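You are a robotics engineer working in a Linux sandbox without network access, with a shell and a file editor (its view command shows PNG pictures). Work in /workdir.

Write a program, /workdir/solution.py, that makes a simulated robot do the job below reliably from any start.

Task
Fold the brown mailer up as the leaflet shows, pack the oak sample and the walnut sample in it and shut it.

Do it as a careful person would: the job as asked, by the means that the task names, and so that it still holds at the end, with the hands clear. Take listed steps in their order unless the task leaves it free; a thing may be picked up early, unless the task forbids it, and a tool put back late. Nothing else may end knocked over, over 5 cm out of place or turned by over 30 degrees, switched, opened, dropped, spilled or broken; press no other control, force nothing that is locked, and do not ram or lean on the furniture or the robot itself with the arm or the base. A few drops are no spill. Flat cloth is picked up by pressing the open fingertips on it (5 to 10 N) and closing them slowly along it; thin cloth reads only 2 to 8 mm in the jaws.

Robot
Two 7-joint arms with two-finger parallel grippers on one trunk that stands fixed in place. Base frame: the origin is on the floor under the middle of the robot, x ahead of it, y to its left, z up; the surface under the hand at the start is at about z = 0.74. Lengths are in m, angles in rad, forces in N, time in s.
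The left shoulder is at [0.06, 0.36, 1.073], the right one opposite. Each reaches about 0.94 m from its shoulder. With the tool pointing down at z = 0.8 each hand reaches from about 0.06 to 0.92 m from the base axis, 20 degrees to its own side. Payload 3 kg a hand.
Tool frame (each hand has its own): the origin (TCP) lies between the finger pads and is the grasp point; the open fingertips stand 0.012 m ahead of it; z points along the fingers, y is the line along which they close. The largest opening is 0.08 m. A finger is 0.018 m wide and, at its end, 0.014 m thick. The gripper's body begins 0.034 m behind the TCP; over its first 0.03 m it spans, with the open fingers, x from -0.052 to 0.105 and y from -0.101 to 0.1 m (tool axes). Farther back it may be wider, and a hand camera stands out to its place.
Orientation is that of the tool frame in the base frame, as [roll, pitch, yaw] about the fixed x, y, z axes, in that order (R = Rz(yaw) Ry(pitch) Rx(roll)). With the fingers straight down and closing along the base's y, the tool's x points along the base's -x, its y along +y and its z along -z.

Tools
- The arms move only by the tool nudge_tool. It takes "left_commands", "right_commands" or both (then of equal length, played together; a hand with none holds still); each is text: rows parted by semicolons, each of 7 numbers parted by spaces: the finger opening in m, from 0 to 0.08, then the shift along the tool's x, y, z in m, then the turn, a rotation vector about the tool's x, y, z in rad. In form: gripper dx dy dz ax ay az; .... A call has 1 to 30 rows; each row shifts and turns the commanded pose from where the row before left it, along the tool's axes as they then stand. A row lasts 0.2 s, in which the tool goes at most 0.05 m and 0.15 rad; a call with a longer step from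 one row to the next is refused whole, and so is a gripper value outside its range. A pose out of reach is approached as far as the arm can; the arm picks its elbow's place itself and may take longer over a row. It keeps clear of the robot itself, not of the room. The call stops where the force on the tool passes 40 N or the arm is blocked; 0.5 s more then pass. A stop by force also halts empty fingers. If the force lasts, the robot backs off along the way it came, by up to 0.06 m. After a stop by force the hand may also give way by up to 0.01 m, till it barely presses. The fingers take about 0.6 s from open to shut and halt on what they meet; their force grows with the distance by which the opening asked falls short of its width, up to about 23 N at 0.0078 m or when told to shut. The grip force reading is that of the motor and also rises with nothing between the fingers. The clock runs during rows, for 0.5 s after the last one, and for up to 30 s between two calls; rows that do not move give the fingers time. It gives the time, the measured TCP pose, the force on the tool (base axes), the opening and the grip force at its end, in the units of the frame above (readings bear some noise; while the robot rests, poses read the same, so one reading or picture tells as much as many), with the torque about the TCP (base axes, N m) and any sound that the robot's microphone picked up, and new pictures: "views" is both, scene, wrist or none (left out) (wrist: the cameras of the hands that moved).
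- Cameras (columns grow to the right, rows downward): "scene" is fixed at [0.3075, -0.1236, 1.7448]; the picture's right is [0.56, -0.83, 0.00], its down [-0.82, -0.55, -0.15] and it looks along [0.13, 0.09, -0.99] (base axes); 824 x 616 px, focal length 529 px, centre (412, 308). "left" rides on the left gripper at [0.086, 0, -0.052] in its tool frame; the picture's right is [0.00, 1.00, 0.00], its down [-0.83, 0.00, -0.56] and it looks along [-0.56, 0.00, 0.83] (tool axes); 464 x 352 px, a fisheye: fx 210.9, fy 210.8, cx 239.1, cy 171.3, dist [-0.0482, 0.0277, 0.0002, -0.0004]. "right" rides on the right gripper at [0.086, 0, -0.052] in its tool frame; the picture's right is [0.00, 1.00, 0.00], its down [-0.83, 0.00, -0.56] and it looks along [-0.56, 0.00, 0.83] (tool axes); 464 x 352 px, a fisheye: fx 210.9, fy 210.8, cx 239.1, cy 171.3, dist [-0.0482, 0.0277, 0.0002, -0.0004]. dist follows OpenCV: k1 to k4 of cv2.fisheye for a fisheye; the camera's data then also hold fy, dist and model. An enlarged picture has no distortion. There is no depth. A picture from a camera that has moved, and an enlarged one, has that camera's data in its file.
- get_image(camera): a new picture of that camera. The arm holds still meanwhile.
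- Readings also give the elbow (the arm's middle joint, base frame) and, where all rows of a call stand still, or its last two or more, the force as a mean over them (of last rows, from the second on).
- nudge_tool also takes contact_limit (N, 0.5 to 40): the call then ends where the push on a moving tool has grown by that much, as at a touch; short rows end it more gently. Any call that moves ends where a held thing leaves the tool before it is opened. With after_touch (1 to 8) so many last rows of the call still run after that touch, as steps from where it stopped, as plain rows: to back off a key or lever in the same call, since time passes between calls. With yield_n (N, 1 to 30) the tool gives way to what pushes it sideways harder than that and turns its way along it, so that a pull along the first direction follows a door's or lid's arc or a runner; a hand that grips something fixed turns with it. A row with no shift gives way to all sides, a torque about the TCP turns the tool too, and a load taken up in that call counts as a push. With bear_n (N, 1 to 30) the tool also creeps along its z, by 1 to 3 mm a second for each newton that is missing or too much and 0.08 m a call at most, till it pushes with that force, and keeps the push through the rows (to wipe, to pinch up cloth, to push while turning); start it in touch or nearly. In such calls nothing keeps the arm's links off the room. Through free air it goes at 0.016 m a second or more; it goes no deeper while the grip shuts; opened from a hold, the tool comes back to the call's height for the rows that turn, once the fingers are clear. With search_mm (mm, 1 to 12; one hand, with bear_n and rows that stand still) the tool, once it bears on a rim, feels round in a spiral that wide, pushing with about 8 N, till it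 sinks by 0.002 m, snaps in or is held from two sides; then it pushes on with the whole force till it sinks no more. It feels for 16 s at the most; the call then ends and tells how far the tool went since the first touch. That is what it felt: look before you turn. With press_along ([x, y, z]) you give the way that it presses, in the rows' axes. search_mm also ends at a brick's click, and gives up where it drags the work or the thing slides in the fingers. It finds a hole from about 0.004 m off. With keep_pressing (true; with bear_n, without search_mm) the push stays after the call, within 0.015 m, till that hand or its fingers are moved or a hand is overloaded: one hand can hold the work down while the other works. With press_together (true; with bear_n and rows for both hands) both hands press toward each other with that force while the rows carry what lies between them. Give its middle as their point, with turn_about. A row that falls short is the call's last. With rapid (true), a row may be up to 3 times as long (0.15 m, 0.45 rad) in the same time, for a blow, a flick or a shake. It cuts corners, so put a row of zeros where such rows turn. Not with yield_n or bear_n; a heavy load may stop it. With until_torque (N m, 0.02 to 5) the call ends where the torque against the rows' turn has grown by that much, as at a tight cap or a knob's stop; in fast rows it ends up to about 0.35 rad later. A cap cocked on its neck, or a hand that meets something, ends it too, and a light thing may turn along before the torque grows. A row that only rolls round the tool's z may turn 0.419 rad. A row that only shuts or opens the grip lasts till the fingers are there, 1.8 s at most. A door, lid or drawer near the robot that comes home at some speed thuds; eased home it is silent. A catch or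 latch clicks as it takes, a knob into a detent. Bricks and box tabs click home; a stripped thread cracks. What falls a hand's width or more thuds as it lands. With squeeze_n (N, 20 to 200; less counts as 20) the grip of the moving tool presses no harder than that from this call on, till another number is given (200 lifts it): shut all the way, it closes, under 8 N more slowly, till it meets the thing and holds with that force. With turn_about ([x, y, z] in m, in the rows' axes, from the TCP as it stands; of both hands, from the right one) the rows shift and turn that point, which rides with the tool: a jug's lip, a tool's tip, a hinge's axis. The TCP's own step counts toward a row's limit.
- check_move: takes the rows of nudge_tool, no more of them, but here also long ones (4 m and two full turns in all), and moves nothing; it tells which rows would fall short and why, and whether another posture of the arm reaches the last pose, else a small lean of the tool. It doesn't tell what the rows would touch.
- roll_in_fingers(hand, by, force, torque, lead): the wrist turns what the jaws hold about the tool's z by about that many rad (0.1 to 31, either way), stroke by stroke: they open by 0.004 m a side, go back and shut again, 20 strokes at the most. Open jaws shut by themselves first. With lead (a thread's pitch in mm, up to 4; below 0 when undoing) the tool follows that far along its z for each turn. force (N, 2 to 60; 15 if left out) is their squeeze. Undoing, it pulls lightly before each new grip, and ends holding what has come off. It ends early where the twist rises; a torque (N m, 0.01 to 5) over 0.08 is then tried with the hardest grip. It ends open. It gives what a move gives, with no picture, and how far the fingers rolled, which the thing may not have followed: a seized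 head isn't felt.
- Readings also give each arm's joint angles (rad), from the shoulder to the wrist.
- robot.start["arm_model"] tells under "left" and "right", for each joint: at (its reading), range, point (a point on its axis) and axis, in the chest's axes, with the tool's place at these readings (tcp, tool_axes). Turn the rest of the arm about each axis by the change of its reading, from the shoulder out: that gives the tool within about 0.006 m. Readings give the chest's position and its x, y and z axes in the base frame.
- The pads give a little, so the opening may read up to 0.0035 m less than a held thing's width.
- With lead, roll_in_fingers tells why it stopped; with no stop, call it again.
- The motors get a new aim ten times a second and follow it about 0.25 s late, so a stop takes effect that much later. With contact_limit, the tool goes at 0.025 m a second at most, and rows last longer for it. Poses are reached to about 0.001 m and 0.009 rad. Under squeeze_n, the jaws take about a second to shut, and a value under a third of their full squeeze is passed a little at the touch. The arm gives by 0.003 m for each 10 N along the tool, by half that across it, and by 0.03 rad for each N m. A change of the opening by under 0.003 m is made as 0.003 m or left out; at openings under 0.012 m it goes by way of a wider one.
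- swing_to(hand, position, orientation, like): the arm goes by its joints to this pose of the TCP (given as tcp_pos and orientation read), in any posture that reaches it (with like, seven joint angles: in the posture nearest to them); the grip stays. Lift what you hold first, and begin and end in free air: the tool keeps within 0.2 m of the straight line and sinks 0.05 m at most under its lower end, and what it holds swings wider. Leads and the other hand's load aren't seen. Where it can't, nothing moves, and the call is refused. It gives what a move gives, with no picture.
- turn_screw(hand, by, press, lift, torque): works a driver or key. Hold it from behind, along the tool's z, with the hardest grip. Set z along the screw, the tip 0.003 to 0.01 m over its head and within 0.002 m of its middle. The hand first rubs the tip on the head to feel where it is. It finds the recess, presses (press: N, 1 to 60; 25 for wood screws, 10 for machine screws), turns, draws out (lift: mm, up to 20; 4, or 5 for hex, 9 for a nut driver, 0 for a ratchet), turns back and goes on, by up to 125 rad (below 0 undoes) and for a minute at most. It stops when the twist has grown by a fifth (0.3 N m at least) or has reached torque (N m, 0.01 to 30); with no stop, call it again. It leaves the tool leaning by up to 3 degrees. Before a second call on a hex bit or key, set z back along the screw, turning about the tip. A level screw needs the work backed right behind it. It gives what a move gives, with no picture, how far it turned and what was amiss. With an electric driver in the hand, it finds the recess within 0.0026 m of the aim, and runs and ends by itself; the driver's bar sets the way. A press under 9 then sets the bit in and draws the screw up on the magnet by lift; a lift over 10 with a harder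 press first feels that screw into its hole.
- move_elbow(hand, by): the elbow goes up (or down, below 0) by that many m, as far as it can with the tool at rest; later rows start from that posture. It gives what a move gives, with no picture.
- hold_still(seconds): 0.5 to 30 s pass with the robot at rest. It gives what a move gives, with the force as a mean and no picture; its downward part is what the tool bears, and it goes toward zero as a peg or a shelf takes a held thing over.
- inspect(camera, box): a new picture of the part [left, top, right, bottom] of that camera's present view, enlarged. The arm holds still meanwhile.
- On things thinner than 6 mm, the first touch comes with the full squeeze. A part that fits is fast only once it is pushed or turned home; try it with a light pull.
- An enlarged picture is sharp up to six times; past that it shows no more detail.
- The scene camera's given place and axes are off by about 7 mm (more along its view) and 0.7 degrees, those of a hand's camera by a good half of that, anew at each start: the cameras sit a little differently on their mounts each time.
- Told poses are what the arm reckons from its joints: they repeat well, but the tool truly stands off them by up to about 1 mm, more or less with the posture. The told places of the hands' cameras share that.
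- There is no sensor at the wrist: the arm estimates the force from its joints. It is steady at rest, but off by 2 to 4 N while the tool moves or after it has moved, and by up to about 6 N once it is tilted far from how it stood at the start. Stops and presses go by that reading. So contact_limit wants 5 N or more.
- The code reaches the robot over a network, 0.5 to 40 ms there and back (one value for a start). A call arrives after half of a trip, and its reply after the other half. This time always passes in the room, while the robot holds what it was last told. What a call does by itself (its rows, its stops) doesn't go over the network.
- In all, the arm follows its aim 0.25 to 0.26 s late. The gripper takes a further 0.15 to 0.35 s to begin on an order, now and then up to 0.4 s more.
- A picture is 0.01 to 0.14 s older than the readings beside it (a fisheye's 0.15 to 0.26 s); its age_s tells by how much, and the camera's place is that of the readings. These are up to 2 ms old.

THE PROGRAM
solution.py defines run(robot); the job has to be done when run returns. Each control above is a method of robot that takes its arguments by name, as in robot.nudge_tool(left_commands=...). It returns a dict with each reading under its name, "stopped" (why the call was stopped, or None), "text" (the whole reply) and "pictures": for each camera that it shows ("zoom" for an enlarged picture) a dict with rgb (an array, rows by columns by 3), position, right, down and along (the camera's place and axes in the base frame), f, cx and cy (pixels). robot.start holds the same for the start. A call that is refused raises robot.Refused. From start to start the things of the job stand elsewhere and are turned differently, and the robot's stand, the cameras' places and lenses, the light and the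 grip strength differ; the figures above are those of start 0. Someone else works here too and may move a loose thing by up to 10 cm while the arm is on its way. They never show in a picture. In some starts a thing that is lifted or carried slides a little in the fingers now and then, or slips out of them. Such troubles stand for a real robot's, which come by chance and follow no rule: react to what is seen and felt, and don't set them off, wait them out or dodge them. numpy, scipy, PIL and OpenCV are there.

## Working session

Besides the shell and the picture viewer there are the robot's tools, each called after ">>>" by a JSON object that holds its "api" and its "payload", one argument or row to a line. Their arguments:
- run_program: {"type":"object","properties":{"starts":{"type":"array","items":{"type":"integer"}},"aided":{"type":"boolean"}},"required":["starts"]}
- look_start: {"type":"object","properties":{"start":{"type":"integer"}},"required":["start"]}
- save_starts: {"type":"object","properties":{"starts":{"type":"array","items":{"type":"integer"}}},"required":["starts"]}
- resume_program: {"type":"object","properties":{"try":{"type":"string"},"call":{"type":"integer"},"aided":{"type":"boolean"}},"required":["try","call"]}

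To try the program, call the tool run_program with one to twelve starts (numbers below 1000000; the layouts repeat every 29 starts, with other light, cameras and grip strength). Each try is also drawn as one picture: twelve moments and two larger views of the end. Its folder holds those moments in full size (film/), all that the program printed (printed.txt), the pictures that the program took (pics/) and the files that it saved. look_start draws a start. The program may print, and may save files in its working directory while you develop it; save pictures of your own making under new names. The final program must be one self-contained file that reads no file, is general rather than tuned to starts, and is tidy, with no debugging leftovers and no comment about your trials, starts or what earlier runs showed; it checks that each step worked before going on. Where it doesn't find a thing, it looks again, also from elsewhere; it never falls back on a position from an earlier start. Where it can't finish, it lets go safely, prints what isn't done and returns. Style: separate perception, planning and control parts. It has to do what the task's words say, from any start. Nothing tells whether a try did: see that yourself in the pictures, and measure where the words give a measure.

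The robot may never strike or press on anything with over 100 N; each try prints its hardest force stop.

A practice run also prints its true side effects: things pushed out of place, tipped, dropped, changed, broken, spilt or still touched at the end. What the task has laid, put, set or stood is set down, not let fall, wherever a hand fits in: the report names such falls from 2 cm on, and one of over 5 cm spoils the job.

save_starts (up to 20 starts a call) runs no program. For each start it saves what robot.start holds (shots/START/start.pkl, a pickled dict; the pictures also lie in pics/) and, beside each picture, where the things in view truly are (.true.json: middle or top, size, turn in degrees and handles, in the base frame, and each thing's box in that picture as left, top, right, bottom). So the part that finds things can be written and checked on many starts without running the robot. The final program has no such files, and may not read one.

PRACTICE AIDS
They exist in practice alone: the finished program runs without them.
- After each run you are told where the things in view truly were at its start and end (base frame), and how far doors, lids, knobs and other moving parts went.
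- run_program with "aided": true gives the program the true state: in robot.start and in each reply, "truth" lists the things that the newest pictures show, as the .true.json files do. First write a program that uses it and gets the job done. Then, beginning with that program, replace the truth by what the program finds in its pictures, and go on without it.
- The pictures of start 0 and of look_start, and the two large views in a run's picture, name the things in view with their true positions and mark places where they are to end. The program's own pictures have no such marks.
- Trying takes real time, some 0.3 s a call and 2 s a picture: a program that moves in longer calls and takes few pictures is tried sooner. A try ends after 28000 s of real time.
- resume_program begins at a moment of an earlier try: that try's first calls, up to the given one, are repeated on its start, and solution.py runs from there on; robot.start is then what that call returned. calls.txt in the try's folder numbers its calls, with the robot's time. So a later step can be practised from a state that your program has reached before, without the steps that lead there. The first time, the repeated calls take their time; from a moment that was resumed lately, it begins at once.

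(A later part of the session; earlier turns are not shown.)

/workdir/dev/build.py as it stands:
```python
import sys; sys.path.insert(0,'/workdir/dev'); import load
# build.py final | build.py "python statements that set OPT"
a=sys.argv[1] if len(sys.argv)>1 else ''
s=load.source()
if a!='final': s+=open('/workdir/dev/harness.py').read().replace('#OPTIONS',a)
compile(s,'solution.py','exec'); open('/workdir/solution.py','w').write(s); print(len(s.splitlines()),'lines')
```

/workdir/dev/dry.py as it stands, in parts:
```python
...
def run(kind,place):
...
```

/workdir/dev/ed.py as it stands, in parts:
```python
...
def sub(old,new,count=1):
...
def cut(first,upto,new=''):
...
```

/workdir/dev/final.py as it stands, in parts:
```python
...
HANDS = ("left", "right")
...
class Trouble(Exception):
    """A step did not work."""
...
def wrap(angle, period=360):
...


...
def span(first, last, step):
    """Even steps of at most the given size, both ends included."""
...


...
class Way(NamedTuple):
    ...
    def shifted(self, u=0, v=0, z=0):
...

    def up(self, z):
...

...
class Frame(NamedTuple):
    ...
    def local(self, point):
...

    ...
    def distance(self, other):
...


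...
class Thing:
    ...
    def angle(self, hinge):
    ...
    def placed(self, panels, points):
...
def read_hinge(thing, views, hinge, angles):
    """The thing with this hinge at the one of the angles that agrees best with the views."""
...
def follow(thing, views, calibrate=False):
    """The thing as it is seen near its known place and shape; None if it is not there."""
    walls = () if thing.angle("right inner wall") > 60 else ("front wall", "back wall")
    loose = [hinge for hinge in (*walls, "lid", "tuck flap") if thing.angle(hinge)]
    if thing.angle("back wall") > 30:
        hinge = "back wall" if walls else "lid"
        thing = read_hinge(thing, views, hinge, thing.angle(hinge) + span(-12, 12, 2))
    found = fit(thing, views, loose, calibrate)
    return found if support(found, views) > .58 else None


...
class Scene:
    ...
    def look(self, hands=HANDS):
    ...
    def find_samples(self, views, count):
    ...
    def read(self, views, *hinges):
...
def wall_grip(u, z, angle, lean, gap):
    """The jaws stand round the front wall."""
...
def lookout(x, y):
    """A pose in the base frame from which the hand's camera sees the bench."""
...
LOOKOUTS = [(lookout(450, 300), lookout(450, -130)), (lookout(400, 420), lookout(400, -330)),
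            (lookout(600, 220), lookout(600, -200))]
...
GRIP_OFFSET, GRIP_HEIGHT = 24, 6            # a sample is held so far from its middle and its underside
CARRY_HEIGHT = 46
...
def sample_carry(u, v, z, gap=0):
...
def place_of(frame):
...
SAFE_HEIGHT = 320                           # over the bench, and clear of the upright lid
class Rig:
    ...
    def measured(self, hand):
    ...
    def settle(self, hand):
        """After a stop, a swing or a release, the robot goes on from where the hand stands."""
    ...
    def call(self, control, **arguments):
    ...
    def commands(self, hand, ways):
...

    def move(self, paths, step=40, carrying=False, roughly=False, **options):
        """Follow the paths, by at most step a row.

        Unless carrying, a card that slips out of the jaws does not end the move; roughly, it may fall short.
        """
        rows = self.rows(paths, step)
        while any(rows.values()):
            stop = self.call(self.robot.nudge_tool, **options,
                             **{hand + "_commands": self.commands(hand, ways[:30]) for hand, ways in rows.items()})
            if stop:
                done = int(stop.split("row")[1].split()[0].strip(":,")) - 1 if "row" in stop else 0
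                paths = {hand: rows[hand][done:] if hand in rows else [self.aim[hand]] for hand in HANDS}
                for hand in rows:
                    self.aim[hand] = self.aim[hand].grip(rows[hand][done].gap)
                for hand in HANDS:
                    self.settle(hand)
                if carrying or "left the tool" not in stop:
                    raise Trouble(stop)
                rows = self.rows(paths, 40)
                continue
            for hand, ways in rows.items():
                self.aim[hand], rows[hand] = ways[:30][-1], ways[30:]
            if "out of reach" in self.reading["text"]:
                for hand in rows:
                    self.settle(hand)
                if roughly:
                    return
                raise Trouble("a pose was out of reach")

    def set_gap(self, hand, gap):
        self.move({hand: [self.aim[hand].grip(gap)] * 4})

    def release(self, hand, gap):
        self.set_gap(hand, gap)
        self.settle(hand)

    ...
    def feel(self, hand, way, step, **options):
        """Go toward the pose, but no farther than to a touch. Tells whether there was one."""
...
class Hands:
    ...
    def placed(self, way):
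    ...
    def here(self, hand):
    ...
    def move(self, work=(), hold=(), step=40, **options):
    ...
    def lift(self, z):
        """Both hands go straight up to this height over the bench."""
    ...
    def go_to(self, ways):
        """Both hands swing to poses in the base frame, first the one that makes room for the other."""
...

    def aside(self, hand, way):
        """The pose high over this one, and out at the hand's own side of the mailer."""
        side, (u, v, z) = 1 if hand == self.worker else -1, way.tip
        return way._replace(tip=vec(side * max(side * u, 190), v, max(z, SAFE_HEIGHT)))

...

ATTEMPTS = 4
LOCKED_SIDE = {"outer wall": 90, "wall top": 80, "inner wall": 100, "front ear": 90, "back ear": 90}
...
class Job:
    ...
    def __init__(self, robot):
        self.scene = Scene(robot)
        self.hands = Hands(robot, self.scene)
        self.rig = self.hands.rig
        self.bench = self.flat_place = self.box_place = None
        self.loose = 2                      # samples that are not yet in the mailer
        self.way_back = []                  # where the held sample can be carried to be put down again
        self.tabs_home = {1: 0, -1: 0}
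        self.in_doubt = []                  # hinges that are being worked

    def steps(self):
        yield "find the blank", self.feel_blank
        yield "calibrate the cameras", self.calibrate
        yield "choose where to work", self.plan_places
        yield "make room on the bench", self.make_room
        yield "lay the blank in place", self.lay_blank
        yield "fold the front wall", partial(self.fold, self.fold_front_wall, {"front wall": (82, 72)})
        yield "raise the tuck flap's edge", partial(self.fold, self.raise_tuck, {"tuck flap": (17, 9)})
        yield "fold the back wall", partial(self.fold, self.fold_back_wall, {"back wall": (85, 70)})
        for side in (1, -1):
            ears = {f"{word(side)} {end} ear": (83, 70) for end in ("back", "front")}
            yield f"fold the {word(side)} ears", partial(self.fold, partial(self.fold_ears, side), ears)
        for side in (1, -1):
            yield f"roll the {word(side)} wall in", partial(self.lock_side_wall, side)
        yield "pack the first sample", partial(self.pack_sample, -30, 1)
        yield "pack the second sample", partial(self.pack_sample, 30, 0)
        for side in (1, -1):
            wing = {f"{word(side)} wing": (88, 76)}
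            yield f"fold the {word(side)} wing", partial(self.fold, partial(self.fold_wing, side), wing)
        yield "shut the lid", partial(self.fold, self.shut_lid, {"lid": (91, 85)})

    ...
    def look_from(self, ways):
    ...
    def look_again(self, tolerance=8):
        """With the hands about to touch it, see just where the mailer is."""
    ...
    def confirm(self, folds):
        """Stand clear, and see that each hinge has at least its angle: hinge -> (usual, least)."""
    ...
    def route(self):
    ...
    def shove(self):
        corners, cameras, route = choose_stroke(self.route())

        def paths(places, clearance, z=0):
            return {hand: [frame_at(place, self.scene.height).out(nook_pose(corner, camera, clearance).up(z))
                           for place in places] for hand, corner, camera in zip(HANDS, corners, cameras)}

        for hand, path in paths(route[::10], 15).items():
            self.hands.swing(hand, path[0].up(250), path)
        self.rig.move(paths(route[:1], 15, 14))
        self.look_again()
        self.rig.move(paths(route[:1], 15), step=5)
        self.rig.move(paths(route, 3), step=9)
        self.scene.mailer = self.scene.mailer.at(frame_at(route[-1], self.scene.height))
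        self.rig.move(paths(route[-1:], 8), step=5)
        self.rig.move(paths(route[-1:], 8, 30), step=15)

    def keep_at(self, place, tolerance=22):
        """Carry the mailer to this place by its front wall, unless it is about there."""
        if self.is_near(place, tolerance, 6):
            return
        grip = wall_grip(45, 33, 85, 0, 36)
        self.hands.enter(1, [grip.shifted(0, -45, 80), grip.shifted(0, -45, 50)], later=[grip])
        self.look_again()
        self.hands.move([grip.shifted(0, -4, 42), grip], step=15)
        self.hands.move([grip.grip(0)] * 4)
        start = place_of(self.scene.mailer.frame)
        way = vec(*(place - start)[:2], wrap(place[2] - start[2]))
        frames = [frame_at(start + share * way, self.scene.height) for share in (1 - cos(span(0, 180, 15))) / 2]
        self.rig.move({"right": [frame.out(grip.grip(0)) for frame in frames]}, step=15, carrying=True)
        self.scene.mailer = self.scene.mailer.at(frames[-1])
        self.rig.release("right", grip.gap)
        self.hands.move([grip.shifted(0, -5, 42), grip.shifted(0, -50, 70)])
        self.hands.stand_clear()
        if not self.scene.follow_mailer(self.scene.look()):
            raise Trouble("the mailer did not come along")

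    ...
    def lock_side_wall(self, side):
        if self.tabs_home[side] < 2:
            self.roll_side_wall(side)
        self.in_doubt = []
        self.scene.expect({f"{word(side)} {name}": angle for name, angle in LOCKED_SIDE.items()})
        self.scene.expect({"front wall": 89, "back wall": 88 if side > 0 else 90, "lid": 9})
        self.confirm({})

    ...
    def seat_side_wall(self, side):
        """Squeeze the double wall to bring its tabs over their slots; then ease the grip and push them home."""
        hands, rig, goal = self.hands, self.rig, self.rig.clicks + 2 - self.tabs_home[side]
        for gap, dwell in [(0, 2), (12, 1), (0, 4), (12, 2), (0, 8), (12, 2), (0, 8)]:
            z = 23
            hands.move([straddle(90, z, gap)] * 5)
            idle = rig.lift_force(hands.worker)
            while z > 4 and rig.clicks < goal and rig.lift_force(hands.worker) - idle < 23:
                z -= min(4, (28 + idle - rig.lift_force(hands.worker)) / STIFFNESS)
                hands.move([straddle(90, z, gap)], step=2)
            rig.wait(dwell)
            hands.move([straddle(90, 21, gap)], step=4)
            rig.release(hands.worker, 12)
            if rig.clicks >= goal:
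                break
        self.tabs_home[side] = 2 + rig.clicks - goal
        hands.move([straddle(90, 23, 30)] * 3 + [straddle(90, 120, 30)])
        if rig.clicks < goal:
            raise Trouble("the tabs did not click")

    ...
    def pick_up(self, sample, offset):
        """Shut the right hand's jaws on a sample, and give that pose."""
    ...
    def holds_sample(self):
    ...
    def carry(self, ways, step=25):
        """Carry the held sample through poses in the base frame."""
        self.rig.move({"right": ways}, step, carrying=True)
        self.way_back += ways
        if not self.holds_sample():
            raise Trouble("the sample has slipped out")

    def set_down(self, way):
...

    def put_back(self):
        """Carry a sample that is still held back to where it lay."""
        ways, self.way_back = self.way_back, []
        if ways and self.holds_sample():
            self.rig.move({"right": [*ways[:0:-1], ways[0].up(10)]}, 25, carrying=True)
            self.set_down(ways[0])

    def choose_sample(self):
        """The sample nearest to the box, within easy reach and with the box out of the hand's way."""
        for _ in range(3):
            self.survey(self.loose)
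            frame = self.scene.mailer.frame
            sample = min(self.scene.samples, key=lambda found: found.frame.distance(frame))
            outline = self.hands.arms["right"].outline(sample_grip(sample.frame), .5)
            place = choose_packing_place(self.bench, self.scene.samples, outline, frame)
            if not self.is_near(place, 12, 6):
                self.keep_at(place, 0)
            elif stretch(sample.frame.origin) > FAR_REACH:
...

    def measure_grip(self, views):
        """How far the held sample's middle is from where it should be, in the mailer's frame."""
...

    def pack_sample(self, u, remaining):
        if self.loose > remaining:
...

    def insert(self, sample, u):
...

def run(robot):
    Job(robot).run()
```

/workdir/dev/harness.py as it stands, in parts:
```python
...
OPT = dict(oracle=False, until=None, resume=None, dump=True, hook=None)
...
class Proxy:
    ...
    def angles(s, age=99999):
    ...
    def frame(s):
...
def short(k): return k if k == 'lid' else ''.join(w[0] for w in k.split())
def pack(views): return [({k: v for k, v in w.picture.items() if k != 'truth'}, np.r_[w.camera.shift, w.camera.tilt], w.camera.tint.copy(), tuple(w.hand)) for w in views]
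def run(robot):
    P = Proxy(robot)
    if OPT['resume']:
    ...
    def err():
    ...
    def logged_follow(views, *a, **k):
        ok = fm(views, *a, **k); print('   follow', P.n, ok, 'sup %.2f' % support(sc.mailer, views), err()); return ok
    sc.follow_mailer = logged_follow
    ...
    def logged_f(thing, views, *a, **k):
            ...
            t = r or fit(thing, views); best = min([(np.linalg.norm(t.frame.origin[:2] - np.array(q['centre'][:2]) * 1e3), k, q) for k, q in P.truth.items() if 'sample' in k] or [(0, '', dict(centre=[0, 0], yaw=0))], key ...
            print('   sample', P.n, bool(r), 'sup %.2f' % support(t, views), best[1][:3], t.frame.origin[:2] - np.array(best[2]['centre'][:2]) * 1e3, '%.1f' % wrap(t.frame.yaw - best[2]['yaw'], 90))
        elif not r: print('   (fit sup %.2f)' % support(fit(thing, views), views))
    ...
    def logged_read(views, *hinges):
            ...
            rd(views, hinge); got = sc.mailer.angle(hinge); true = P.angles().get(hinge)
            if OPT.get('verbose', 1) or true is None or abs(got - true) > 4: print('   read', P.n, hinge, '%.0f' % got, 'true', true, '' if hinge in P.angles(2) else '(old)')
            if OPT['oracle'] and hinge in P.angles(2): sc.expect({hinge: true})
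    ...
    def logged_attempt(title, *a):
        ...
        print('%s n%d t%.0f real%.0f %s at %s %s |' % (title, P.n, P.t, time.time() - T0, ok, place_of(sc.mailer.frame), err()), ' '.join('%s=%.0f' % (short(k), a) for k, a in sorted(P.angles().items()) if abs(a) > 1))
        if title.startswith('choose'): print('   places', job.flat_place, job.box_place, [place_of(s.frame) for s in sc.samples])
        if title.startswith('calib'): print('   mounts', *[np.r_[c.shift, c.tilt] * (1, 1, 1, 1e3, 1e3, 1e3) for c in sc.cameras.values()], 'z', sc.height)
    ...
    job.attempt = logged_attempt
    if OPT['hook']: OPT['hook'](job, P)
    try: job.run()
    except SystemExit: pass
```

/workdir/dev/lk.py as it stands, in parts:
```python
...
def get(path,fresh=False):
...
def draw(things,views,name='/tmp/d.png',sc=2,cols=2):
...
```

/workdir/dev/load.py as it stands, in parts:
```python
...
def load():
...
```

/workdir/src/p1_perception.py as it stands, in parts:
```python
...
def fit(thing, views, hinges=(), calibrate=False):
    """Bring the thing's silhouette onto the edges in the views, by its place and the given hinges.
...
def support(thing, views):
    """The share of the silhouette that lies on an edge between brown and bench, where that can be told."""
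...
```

```bash
cd /workdir; for r in runs/095_*; do echo "== $r"; grep -nE "Could not|stop |lost|While|out of reach|False sup.*err|follow [0-9]+ False|places" $r/printed.txt | cut -c1-260; done
```

```text
== runs/095_start11
10:   places [430. 130. -84.] [520.  60. -92.] [array([459. , -54.7,  16.1]), array([655. , -40. , 169.1])]
48:   stop 268 stopped in row 2 (left hand): the force on the tool passed its limit at 40 N (the readings l [-46.  -56.9  35.9] F[4.  3.  2.2] q[-0.4  0.6  0.7  2.5 -0.1  0.  -1.2] r [88.9 -8.5 24.7] F[-1.7  0.2 -0.9] q[-0.   0.7  0.6  2.1 -0.7  0.6  1.2]
49:Could not roll the right wall in: stopped in row 2 (left hand): the force on the tool passed its limit at 40 N (the readings are from after the stop); the commanded pose is now the measured one
53:Could not roll the right wall in: the tabs did not click
58:Could not roll the right wall in: the tabs did not click
62:Could not roll the right wall in: the tabs did not click
== runs/095_start16
10:   places [400. 120. -88.] [520.  60. -92.] [array([ 366. , -206.1,  153.1]), array([ 506. , -145.5,    2.6])]
== runs/095_start2
10:   places [420. 100. -88.] [520. 100. -92.] [array([ 383.7, -143.6,  128.8]), array([ 632.1, -128.1,  123.3])]
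63:   stop 338  l [-193.1  -82.4  350. ] F[-4.7 -0.5 24.8] q[-0.2 -0.3  0.2  2.2  0.1  1.5  0. ] r [-24.1 -70.1 272.5] F[  6.9   2.2 -22.7] q[ 0.4  0.3  0.5  1.8 -0.3  1.1  1.1]
64:   note 338 right hand out of reach, approached as far as the arm can: row 5 (row 5: the arm would meet the other arm; short by 0.034 m and 0.0 rad)
68:   stop 342  l [-191.9  -83.4  349.9] F[-4.6 -0.5 24.5] q[-0.2 -0.3  0.2  2.2  0.1  1.5  0. ] r [-23.  -70.5 272.5] F[  6.6   2.2 -22.5] q[ 0.4  0.3  0.5  1.8 -0.3  1.1  1.1]
69:   note 342 right hand out of reach, approached as far as the arm can: row 1 (row 1: the arm would meet the other arm; short by 0.024 m and 0.0 rad)
73:Could not pack the second sample: the sample has moved
92:Could not shut the lid: the mailer has moved
== runs/095_start23
10:   places [400. 100. -88.] [520.  60. -92.] [array([ 488.3, -158.3,   48.3]), array([666.4, -84.4,  79.6])]
23:   stop 98 stopped in row 19 (right hand): the force on the tool passed its limit at 40 N (the readin l [   0.8 -130.8   -0.1] F[0.5 0.3 1.8] q[ 0.3  0.4 -0.2  2.5  0.4  0.2 -1.1] r [-128.8  244.6   -0.3] F[ 1.  -0.5  0.5] q[ 0.2  0.5  0.3  2.4 -0.5  0.3 -1
24:Could not lay the blank in place: stopped in row 19 (right hand): the force on the tool passed its limit at 40 N (the readings are from after the stop); the commanded pose is now the measured one
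== runs/095_start25
10:   places [330. 100. -88.] [490.  70. -84.] [array([ 347.7, -199.3,   11.1]), array([ 481.2, -196. ,  137.6])]
62:   lost 326 stopped in row 9 (right hand): the held thing left the tool; the commanded pose is now the
63:Could not pack the first sample: stopped in row 9 (right hand): the held thing left the tool; the commanded pose is now the measured one
92:Could not shut the lid: the robot refused: it found no way there; nothing moved
== runs/095_start28
10:   places [350. 100. -88.] [500.  60. -92.] [array([ 552.5, -237.6,  164.4]), array([ 503.3, -153.4,  173.4])]
32:Could not fold the right ears: the robot refused: it found no way there; nothing moved
== runs/095_start3
10:   places [490. 150. -84.] [540. 170. -88.] [array([ 775.4, -159.8,   52.5]), array([798. ,  11.5,  54.2])]
13:   stop 53 stopped in row 3 (right hand): the force on the tool passed its limit at 40 N (the reading l [-160.4  -73.4    1.5] F[1.5 0.  2.2] q[ 0.1  0.9  0.1  1.6 -0.2  0.7 -1.2] r [162.2  74.2   0.3] F[-0.5 -0.1  0. ] q[ 0.7  0.6  0.1  2.2 -0.2  0.4 -0.7]
14:Could not lay the blank in place: stopped in row 3 (right hand): the force on the tool passed its limit at 40 N (the readings are from after the stop); the commanded pose is now the measured one
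77:   stop 355  l [-101.2  -68.6  340.1] F[ 0.2 -0.4  1.7] q[-0.1 -0.3  0.3  2.2  0.1  1.5  0.1] r [ -2.  -70.4  92. ] F[-1.8 -0.4 -2. ] q[ 0.9  0.7  0.1  1.7 -0.2  0.7  1.1]
78:   note 355 right hand out of reach, approached as far as the arm can: row 10 (row 10: the arm would meet the other arm; short by 0.028 m and 0.0 rad)
79:Could not pack the first sample: a pose was out of reach
87:   stop 389  l [-99.9 -63.6 340.1] F[ 1.5 -2.4 -0.3] q[-0.1 -0.3  0.2  2.2  0.1  1.5  0.1] r [-19.8 -69.5  89.4] F[-0.7  1.9 -0.6] q[ 0.9  0.7  0.1  1.6 -0.2  0.8  1. ]
88:   note 389 right hand out of reach, approached as far as the arm can: row 10 (row 10: the arm would meet the other arm; short by 0.009 m and 0.0 rad)
89:Could not pack the first sample: a pose was out of reach
98:Could not pack the first sample: the robot refused: it found no way there; nothing moved
112:Could not pack the first sample: the robot refused: it found no way there; nothing moved
== runs/095_start4
10:   places [400. 120. -88.] [510.  60. -96.] [array([ 368.4, -236.5,   32.7]), array([625.9, -66.7,  76.9])]
```

View /workdir/runs/095_start3/film.png

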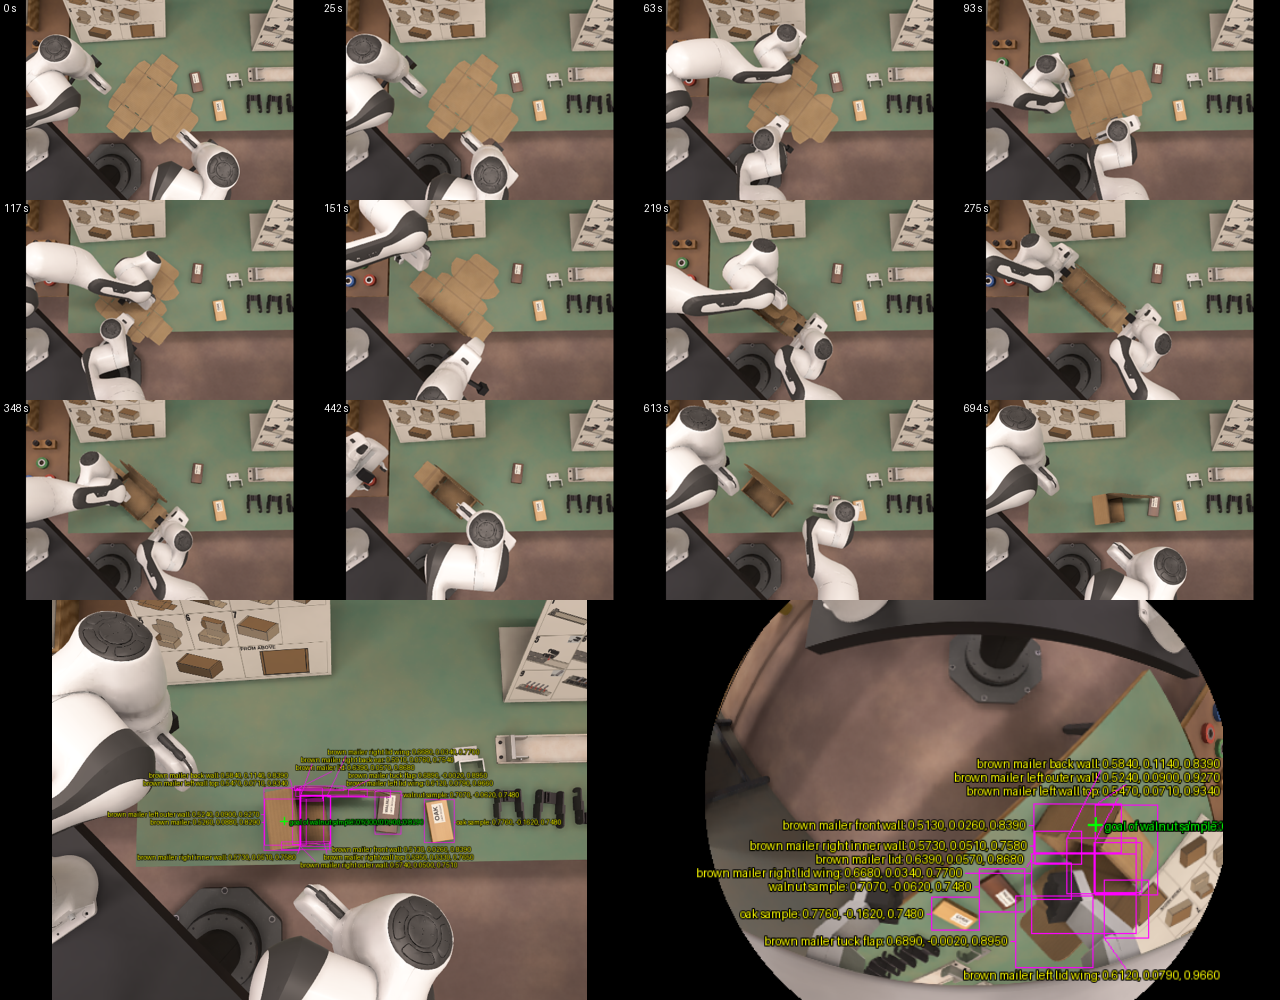

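```bash
cd /workdir && python3 - <<'E'
import pickle,glob,numpy as np
S=pickle.load(open(sorted(glob.glob('runs/095_start11/state_*.pkl'))[-1],'rb'))
for h in ('left','right'): print(h,np.round(S['start']['arm_model'][h]['range'],2).tolist())
E
sed -n '264,272p' runs/095_start11/calls.txt | cut -c1-250; echo; sed -n '322,329p' runs/095_start25/calls.txt | cut -c1-200; sed -n '55,66p' runs/095_start25/printed.txt | cut -c1-200; echo; sed -n '438,443p' runs/095_start25/calls.txt | cut -c1-330; echo;  grep -n "swing_to" runs/095_start28/calls.txt | sed -n '14,24p' | cut -c1-300; sed -n 28,34p runs/095_start28/printed.txt | cut -c1-200
python3 - <<'E'
import sys; sys.path.insert(0,'/workdir/dev')
from lk import *
D=get('runs/095_start2/look_437.pkl'); t=F.follow(D['E'],D['V']); print(D['E'].angles, t.angles['lid'], t.angles['tuck flap'], D['angles']['lid'],D['angles']['tuck flap'])
draw([t,D['T']],D['V'])
E
```

```text
left [[-2.86, 2.86], [-1.73, 1.73], [-2.86, 2.86], [0.1, 3.04], [-2.86, 2.86], [-0.58, 3.12], [-3.65, 2.08]]
right [[-2.86, 2.86], [-1.73, 1.73], [-2.86, 2.86], [0.1, 3.04], [-2.86, 2.86], [-0.58, 3.12], [-3.65, 2.08]]
264 457.7 s nudge_tool
265 459.1 s nudge_tool
266 461.0 s nudge_tool
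267 462.7 s nudge_tool
268 463.4 s nudge_tool
269 465.0 s nudge_tool
270 466.3 s nudge_tool
271 468.4 s nudge_tool
272 470.3 s nudge_tool

322 553.4 s nudge_tool
323 554.7 s nudge_tool
324 556.4 s nudge_tool
325 557.7 s nudge_tool
326 559.8 s nudge_tool
327 561.6 s nudge_tool
328 562.9 s nudge_tool
329 564.6 s nudge_tool
   follow 306 True sup 0.94 err [0. 0. 0.] 0.3
roll the left wall in n306 t537 real1226 True at [498.   73.  275.2] err [0. 0. 0.] 0.3 | bw=88 fw=89 lbe=90 lfe=90 liw=98 low=90 lwt=81 lid=9 rbe=90 rfe=90 riw=98 row=90 rwt=81
   sample 311 True sup 0.96 oak [ 0.4 -0.3] 0.3
   sample 311 True sup 0.96 wal [0.4 0.1] -0.6
   sample 315 True sup 0.91 wal [ 1.1 -0.9] -0.3
   sample 318 True sup 0.91 wal [ 0.9 -0.8] -0.4
   sample 321 True sup 0.92 wal [ 1.4 -0.5] -0.6
   lost 326 stopped in row 9 (right hand): the held thing left the tool; the commanded pose is now the
Could not pack the first sample: stopped in row 9 (right hand): the held thing left the tool; the commanded pose is now the measured one
   sample 336 True sup 0.95 oak [-0.1 -0.3] 0.1
   sample 336 True sup 0.92 wal [-0.5 -0.7] -0.7
   sample 340 True sup 0.92 wal [ 1.2 -0.6] -0.0

438 727.4 s get_image
439 729.6 s swing_to
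440 733.3 s swing_to
441 736.2 s swing_to
442 737.2 s hold_still
443 737.2 s get_image

64:64 79.5 s swing_to
68:68 84.0 s swing_to
69:69 86.2 s swing_to
79:79 101.3 s swing_to
80:80 104.1 s swing_to
84:84 107.8 s swing_to
85:85 109.0 s swing_to
105:105 154.6 s swing_to
106:106 157.7 s swing_to
122:122 181.1 s swing_to
123:123 184.8 s swing_to
   follow 127 True sup 0.89 err [ 0.2  0.3 -0. ] -0.3
   follow 146 True sup 0.80 err [-0.7 -0.4 -0. ] 0.1
   follow 146 True sup 0.79 err [-0.7 -0.5 -0. ] 0.1
fold the back wall n146 t244 real461 True at [354.3  96.8 272.4] err [-0.7 -0.5 -0. ] 0.1 | bw=85 fw=83 lid=12 tf=2
Could not fold the right ears: the robot refused: it found no way there; nothing moved
   follow 156 True sup 0.96 err [-1.  -1.1 -0. ] -0.1
   follow 165 True sup 0.95 err [-0.8 -2.  -0. ] 0.1
{'front wall': 89, 'tuck flap': np.float64(-1.0512120855444957), 'lid': np.float64(6.696223513241061), 'back wall': 90, 'right back ear': 90, 'right front ear': 90, 'left back ear': 90, 'left front ear': 90, 'right outer wall': 90, 'right wall top': 80, 'right inner wall': 100, 'left outer wall': 90, 'left wall top': 80, 'left inner wall': 100, 'right wing': np.int64(88), 'left wing': np.int64(94)} 13.688112860689088 1.9600497690470682 7.2 0.2
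```

View /tmp/d.png

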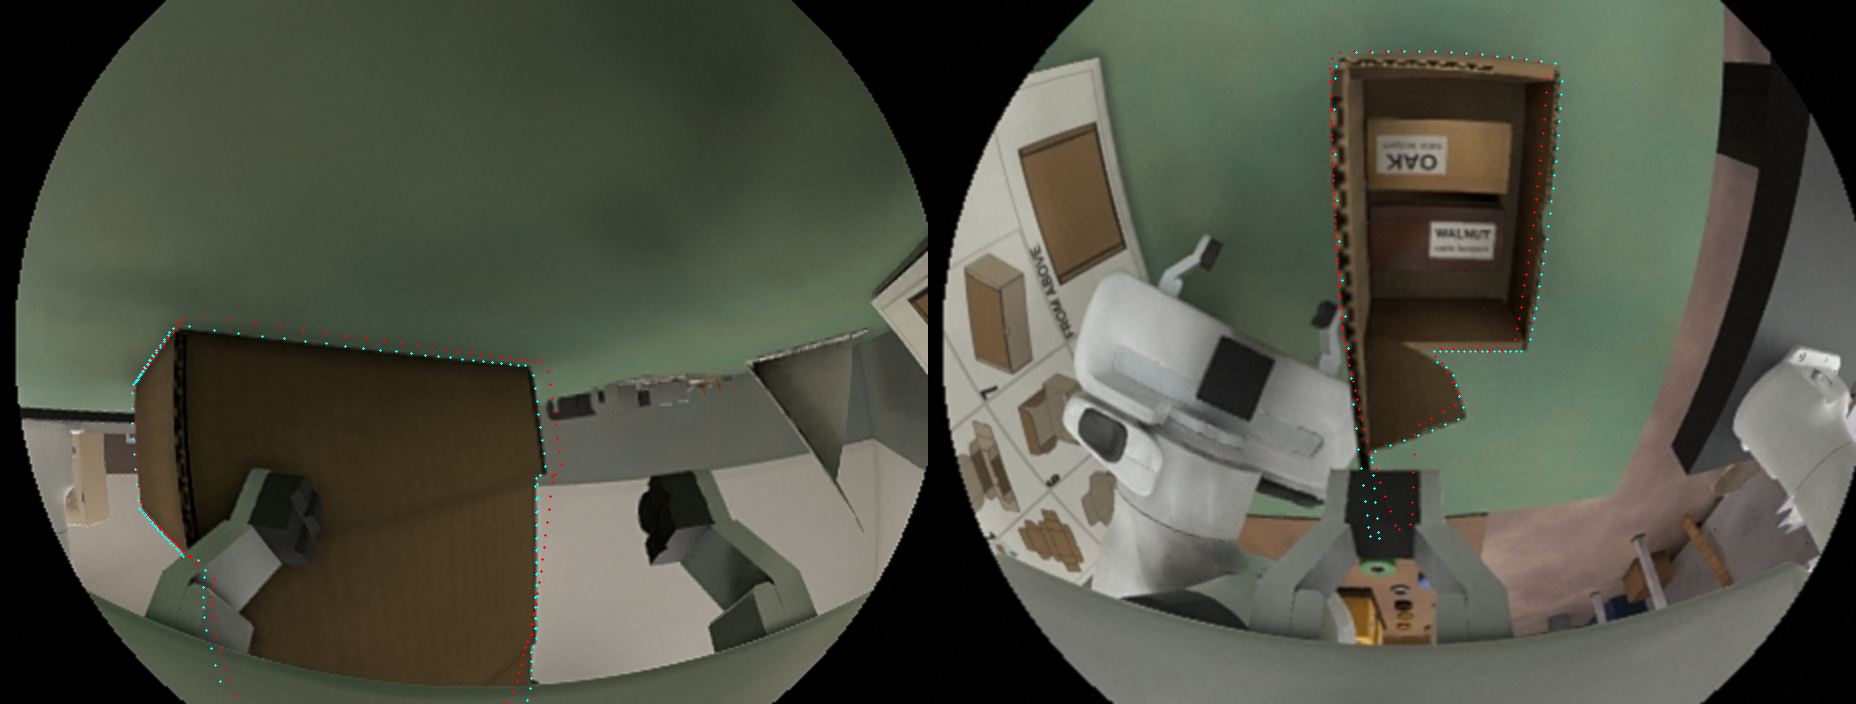

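```bash
cd /workdir && cat runs/*/printed.txt | grep -oE "stopped in row [0-9]+ \((left|right) hand\): .*" | sed -E 's/row [0-9]+ \((left|right) hand\)//; s/ l \[.*//; s/[0-9.]+/N/g' | cut -c1-260 | sort | uniq -c | sort -rn | head -12; cat runs/*/printed.txt | grep -oE "(stopped|blocked)[^\[]*" | grep -v "in row" | sed -E 's/[0-9.]+/N/g' | cut -c1-200| sort | uniq -c | sort -rn | head -5; sed -n '/def dry/,$p' dev/dry.py | head -5; wc -l dev/dry.py dev/fake.py dev/arm.py; cat dev/dry.py
```

```text
     16 stopped in : the force on the tool passed its limit at N N (the readings are from after the
      8 stopped in : the force on the tool passed its limit at N N (the readings are from after the stop); the commanded pose is now the measured one
      8 stopped in : the force on the tool passed its limit at N N (the readings are from after the 
      6 stopped in : the held thing left the tool; the commanded pose is now the measured one
      5 stopped in : the force on the tool passed its limit at N N (the readings are from after th
      5 stopped in : the force on the tool changed by as much as was asked; the commanded pose now lies on the
      5 stopped in : the arm was blocked (hand on something outside); the commanded pose is now the 
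      4 stopped in : the arm was blocked (hand on something outside); the commanded pose is now the m
      3 stopped in : the force on the tool passed its limit at N N (the readings are from after the stop); th
      3 stopped in : the force on the tool changed by as much as was asked; the commanded pose now lies on the row's line, as far along as the tool got
      1 stopped in : the held thing left the tool; the commanded pose is now the
      1 stopped in : the force on the tool passed its limit at N N (the readings
      1 stopped': None, 'text': 'every row is in reach', 'every row is in reach': '', 'pictures': {}}
  24 dev/dry.py
  57 dev/fake.py
  40 dev/arm.py
 121 total
"""kinematic dry run of the real Job: python3 dev/dry.py flat|box x y yaw ..."""
import sys; sys.path.insert(0,'/workdir/dev')
import numpy as np,pickle,load,fake
F=load.load(); S=pickle.load(open('/workdir/shots/0/start.pkl','rb'))
def make(place):
    f=fake.Fake(); f.start={**S,**f.start}; j=F.Job(f); sc=j.scene
    sc.mailer=F.Thing(F.MAILER,F.frame_at(place,740.3)); j.flat_place=j.box_place=np.array(place,float)
    sc.look=lambda *a:[]; sc.follow_mailer=lambda *a,**k:True; sc.read=lambda *a:None; sc.find_mailer=lambda *a:True; sc.find_samples=lambda *a:True
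    j.rig.press=lambda h,w,n:j.rig.move({h:[w]}); j.rig.width=lambda h:3 if j.loose==2 else 49; j.seat_side_wall=lambda side:(j.hands.move([F.straddle(90,20,0),F.straddle(90,120,30)]),j.tabs_home.update({side:2}))
    j.hands.go_to(F.LOOKOUTS[0]); return f,j
def run(kind,place):
    f,j=make(place); out=[]
    for title,step in list(j.steps())[5:]:
        flat=title in ("fold the front wall","raise the tuck flap's edge","fold the back wall")
        if flat!=(kind=='flat') or title.startswith('pack'): continue
        f.reset(); step(); W=f.worst; bad=[]
        if W['err'][0]>1: bad.append('err%s'%(W['err'][:2],))
        if W['lim'][0]<.04: bad.append('lim%s'%(W['lim'][:2],))
        if W['gap'][0]<15: bad.append('gap%s'%(W['gap'][:3],))
        if bad: out.append(title[-14:]+':'+' '.join(bad))
    return out
if __name__=='__main__':
    a=np.array(sys.argv[2:],float).reshape(-1,3)
    for p in a: print(sys.argv[1],p,run(sys.argv[1],p),flush=True)
```

```bash
cd /workdir && python3 - <<'E'
import sys; sys.path.insert(0,'dev')
from ed import *
# follow: two guesses
sub('''    if thing.angle("back wall") > 30:
        hinge = "back wall" if walls else "lid"
        thing = read_hinge(thing, views, hinge, thing.angle(hinge) + span(-12, 12, 2))
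    found = fit(thing, views, loose, calibrate)
    return''','''    guesses = [thing]
    if thing.angle("back wall") > 30:
        hinge = "back wall" if walls else "lid"
        guesses.append(read_hinge(thing, views, hinge, thing.angle(hinge) + span(-12, 12, 2)))
    found = max((fit(guess, views, loose, calibrate) for guess in guesses), key=lambda fitted: support(fitted, views))
    return''')
# move: go on after one jolt
cut('''    def move(self, paths, step=40''','''    def set_gap''','''    def move(self, paths, step=40, carrying=False, roughly=False, **options):
        """Follow the paths, by at most step a row; roughly, they may fall short.

        Slow work goes on after a single jolt, and, unless carrying, after a card has slipped out of the jaws.
        """
        rows, jolted = self.rows(paths, step), False
        while any(rows.values()):
            stop = self.call(self.robot.nudge_tool, **options,
                             **{hand + "_commands": self.commands(hand, ways[:30]) for hand, ways in rows.items()})
            if stop:
                rest = self.take_up(rows, stop)
                close = all(np.linalg.norm(ways[0].tip - self.aim[hand].tip) < 20 for hand, ways in rest.items())
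                if "passed its limit" in stop and close and not jolted:
                    jolted = True
                elif carrying or "left the tool" not in stop:
                    raise Trouble(stop)
                rows = self.rows(rest, 40)
                continue
            for hand, ways in rows.items():
                self.aim[hand], rows[hand] = ways[:30][-1], ways[30:]
            if "out of reach" in self.reading["text"]:
                for hand in rows:
                    self.settle(hand)
                if roughly:
                    return
                raise Trouble("a pose was out of reach")

    def take_up(self, rows, stop):
        """Aim at where a stop has left the hands, and give what remains of their paths."""
        done = int(stop.split("row")[1].split()[0].strip(":,")) - 1 if "row" in stop else 0
        rest = {hand: rows[hand][done:] if hand in rows else [self.aim[hand]] for hand in HANDS}
        self.aim = {hand: self.measured(hand).grip(ways[0].gap) for hand, ways in rest.items()}
        return rest

''')
sub('''    def aside(self, hand, way):''','''    def give_way(self, y):
        """The left hand looks on from well to the left of this y, so that the right one can work alone."""
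        self.lift(SAFE_HEIGHT)
        self.go_to((lookout(430, y + 300), self.rig.aim["right"]))

    def aside(self, hand, way):''')
sub('''        self.tabs_home = {1: 0, -1: 0}
''','''        self.lost_at = None                 # where a sample has slipped out, in the mailer's frame
        self.slot = -30                     # the u at which the next sample is to lie
        self.clicks_due = {}                # the count of clicks at which each side wall is locked
''')
sub('''        if self.tabs_home[side] < 2:
''','''        if self.rig.clicks < self.clicks_due.setdefault(side, self.rig.clicks + 2):
''')
sub("self.rig.clicks + 2 - self.tabs_home[side]","self.clicks_due[side]")
sub('''        self.tabs_home[side] = 2 + rig.clicks - goal
''','')
sub("ATTEMPTS = 4","ATTEMPTS = 5")
sub('''        self.rig.move(paths(route[:1], 15), step=5)
''','''        self.rig.move(paths(route[:1], 15), step=2.5)
''')
sub('''        grip = wall_grip(45, 33, 85, 0, 36)
''','''        grip = wall_grip(45, 33, 85, 0, 36)
        self.hands.give_way(max(place[1], self.scene.mailer.frame.origin[1]))
''')
sub("partial(self.pack_sample, -30, 1)","partial(self.pack_sample, 1)")
sub("partial(self.pack_sample, 30, 0)","partial(self.pack_sample, 0)")
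sub('''        self.rig.move({"right": ways}, step, carrying=True)
        self.way_back += ways
''','''        self.way_back += self.rig.rows({"right": ways}, step)["right"]
        self.rig.move({"right": ways}, step, carrying=True)
''')
cut('''    def put_back(self):''','''    def choose_sample''','''    def put_back(self):
        """Carry a sample that is still held back to where it lay, by the way that it came."""
        ways, self.way_back, tip = self.way_back, [], self.rig.measured("right").tip
        if ways and self.holds_sample():
            reached = np.argmin([np.linalg.norm(way.tip - tip) for way in ways])
            self.rig.move({"right": [*ways[reached:0:-1], ways[0].up(10)]}, carrying=True)
            self.set_down(ways[0])
        elif ways:
            self.lost_at = self.scene.mailer.frame.local(tip)

''')
cut('''    def pack_sample(self''','''def run(robot)''','''    def pack_sample(self, remaining):
        if self.lost_at is not None and abs(self.lost_at[:2]).max() < 140:
            self.trace_sample()
        self.lost_at = None
        if self.loose > remaining:
            self.insert(self.choose_sample())
        self.confirm({})

    def trace_sample(self):
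        """A sample that slipped out over the mailer is inside, unless it shows when the mailer is drawn aside."""
        self.keep_at(self.box_place + (0, 60, 0), 0)
        views = [view for ways in LOOKOUTS[::-1] for view in self.look_from(ways)]
        if not self.scene.find_samples(views, self.loose):
            self.loose, self.slot = self.loose - 1, -30 * np.sign(self.lost_at[0])

    def insert(self, sample):
        hands, u = self.hands, self.slot

        def spots(*places):
            return [hands.placed(sample_carry(*place)) for place in places]

        hands.give_way(self.scene.mailer.frame.origin[1])
        grip = self.pick_up(sample, GRIP_OFFSET)
        self.carry([grip.up(8), grip.up(CARRY_HEIGHT - GRIP_HEIGHT)], 15)
        out = hands.here("right").shifted(max(255 - hands.here("right").tip[0], 0))
        self.carry([hands.placed(out), *spots((255, -50, CARRY_HEIGHT), (215, -50, CARRY_HEIGHT))])
        self.look_again(25)
        v = -25 - self.measure_grip(self.scene.look(["right"]))[1]
        self.carry(spots((190, v - 12, 84), (160, v - 10, 84), (100, v - 1, 84), (u, v, 84)), 30)
        self.rig.feel("right", *spots((u, v, 24)), 6, carrying=True)
        z = hands.here("right").tip[2]
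        if z > 42:
            self.slot = -u
            raise Trouble("the sample came down on something")
        self.carry(spots((u, v + 8, z - 1.5)), 8)
        self.way_back, self.loose, self.slot = [], self.loose - 1, -u
        self.rig.release("right", 56)
        hands.move([sample_carry(u, -22, 70, 56), sample_carry(u, -70, 130, 56)], step=25)


''')
E
sed -i 's/j.tabs_home.update({side:2})/setattr(j.rig,"clicks",j.rig.clicks+2)/' dev/dry.py
ls runs/095_start3/state* runs/095_start2/state* | tr '\n' ' '; grep -n "roll the left\|pack the" runs/095_start{3,2}/printed.txt | cut -c1-120
```

```text
runs/095_start2/state_013.pkl runs/095_start2/state_028.pkl runs/095_start2/state_044.pkl runs/095_start2/state_088.pkl runs/095_start2/state_104.pkl runs/095_start2/state_125.pkl runs/095_start2/state_142.pkl runs/095_start2/state_168.pkl runs/095_start2/state_201.pkl runs/095_start2/state_221.pkl runs/095_start2/state_267.pkl runs/095_start2/state_307.pkl runs/095_start2/state_341.pkl runs/095_start2/state_391.pkl runs/095_start2/state_411.pkl runs/095_start2/state_431.pkl runs/095_start2/state_467.pkl runs/095_start3/state_014.pkl runs/095_start3/state_029.pkl runs/095_start3/state_045.pkl runs/095_start3/state_078.pkl runs/095_start3/state_100.pkl runs/095_start3/state_117.pkl runs/095_start3/state_143.pkl runs/095_start3/state_177.pkl runs/095_start3/state_197.pkl runs/095_start3/state_241.pkl runs/095_start3/state_276.pkl runs/095_start3/printed.txt:48:roll the left wall in n276 t508 real1200 True at [546.2 172.5 271. ] err [-1.1 -0.1 -0.3]
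runs/095_start3/printed.txt:79:Could not pack the first sample: a pose was out of reach
runs/095_start3/printed.txt:89:Could not pack the first sample: a pose was out of reach
runs/095_start3/printed.txt:98:Could not pack the first sample: the robot refused: it found no way there; nothing moved
runs/095_start3/printed.txt:112:Could not pack the first sample: the robot refused: it found no way there; nothing moved
runs/095_start3/printed.txt:113:pack the first sample n422 t694 real1498 False at [345.9 503.9 224.9] err [-415.3  213.1
runs/095_start3/printed.txt:114:Not done: pack the first sample; pack the second sample; fold the right wing; fold the l
runs/095_start2/printed.txt:55:roll the left wall in n307 t526 real1259 True at [525.3 102.2 266.5] err [-0.3  0.6 -0.2]
runs/095_start2/printed.txt:67:pack the first sample n341 t566 real1320 True at [524.2 102.9 266.4] err [-0.1 -0.  -0.2]
runs/095_start2/printed.txt:73:Could not pack the second sample: the sample has moved
runs/095_start2/printed.txt:82:pack the second sample n391 t618 real1399 True at [523.5 102.6 266.5] err [ 0.1 -0.8 -0.2
```

```bash
cd /workdir && python3 - <<'E'
import sys; sys.path.insert(0,'dev')
from ed import *
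sub("self.keep_at(self.box_place + (0, 60, 0), 0)","self.keep_at(place_of(self.scene.mailer.frame) + (0, 60, 0), 0)")
h=open('dev/harness.py').read()
h=h.replace("def run(robot):\n    P = Proxy(robot)","""def drop_hook(job, P, plan):
    \"\"\"plan: list of (u, z) thresholds or None, one for each insertion\"\"\"
    mv, ins, cur = job.rig.move, job.insert, [None]
    def insert(s):
        cur[0] = plan.pop(0) if plan else None; return ins(s)
    def move(paths, step=40, carrying=False, **k):
        if cur[0] and carrying and job.way_back:
            rows = job.rig.rows(paths, 5)['right']; loc = [job.scene.mailer.frame.local(w.tip) for w in rows]
            hit = [i for i, p in enumerate(loc) if p[0] < cur[0][0] and abs(p[1]) < 60 and cur[0][1] < p[2] < cur[0][2]]
            if hit:
                cur[0] = None; mv({'right': rows[:hit[0] + 1:4] + [rows[hit[0]]]}, step, True); job.rig.release('right', 58); mv({'right': [job.rig.aim['right'].up(10)]})
                print('   DROP at', loc[hit[0]]); raise Trouble('dropped')
        return mv(paths, step, carrying, **k)
    job.rig.move, job.insert = move, insert
def fault_hook(job, P, share, seed=None):
    \"\"\"abort the first attempt of some steps at a random move\"\"\"
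    rng = np.random.default_rng(seed or int(abs(P.start['left_tcp_pos'][0] * 1e5 + P.start['left_tcp_pos'][1] * 1e7)))
    mv, att, left = job.rig.move, job.attempt, [None]
    counts = dict([('make', 9), ('lay', 6), ('fold the front', 12), ('raise', 10), ('fold the back', 16), ('fold the right e', 9), ('fold the left e', 9), ('roll', 24), ('pack', 13), ('fold', 12), ('shut', 10)])
    def attempt(title, step):
        n = next((c for k, c in counts.items() if title.startswith(k)), 0)
        left[0] = int(rng.integers(1, n + 1)) if n and rng.random() < share and any(title.startswith(k) for k in OPT.get('only', [''])) else None
        return att(title, step)
    def move(paths, step=40, *a, **k):
        if left[0] is not None:
            left[0] -= 1
            if left[0] <= 0 and 'contact_limit' not in k:
                left[0] = None; rows = job.rig.rows(paths, step); n = len(next(iter(rows.values()))); m = int(rng.integers(1, n + 1))
                mv({h: w[:m] for h, w in rows.items()}, 45, *a, **k)
                for h in HANDS: job.rig.settle(h)
                import traceback; fr = [f for f in traceback.extract_stack() if f.name not in ('move', 'press', 'carry', 'set_gap', 'release')][-1]
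                print('   FAULT', P.n, fr.name, (fr.line or str(fr.lineno))[:70], 'row %d/%d' % (m, n)); raise Trouble('injected')
        return mv(paths, step, *a, **k)
    job.rig.move, job.attempt = move, attempt
def run(robot):
    P = Proxy(robot)""")
h=h.replace("    if OPT['hook']: OPT['hook'](job, P)\n","    if OPT['hook']: OPT['hook'](job, P)\n    if OPT.get('drops'): drop_hook(job, P, OPT['drops'])\n    if OPT.get('faults'): fault_hook(job, P, OPT['faults'], OPT.get('seed'))\n")
h=h.replace("        if title.startswith('choose')","        if title.startswith(('pack', 'shut')) and P.frame(): print('   samples', *['%s %s %.0f' % (k[:3], sc.mailer.frame.local(np.array(q['centre']) * 1e3), wrap(q['yaw'] - sc.mailer.frame.yaw - 90, 180)) for k, q in P.truth.items() if 'sample' in k])\n        if title.startswith('choose')")
h=h.replace("print('   follow', P.n, ok, 'sup %.2f' % support(sc.mailer, views), err()); return ok","sp = support(sc.mailer, views); f = P.frame()\n        if OPT.get('verbose', 1) or not ok or sp < .72 or (f and f.distance(sc.mailer.frame) > 2.5): print('   follow', P.n, ok, 'sup %.2f' % sp, err())\n        return ok")
h=h.replace("            print('   sample', P.n,","            if OPT.get('verbose', 1) or not r or best[0] > 4: print('   sample', P.n,")
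h=h.replace("if OPT.get('verbose', 1) or true is None or abs(got - true) > 4:","if OPT.get('verbose', 1) or true is None or abs(got - true) > 7:")
open('dev/harness.py','w').write(h)
E
python3 dev/build.py "OPT.update(verbose=0,resume='/workdir/runs/095_start3/state_276.pkl',drops=[(40,75,99)])"
```

```text
2070 lines
```

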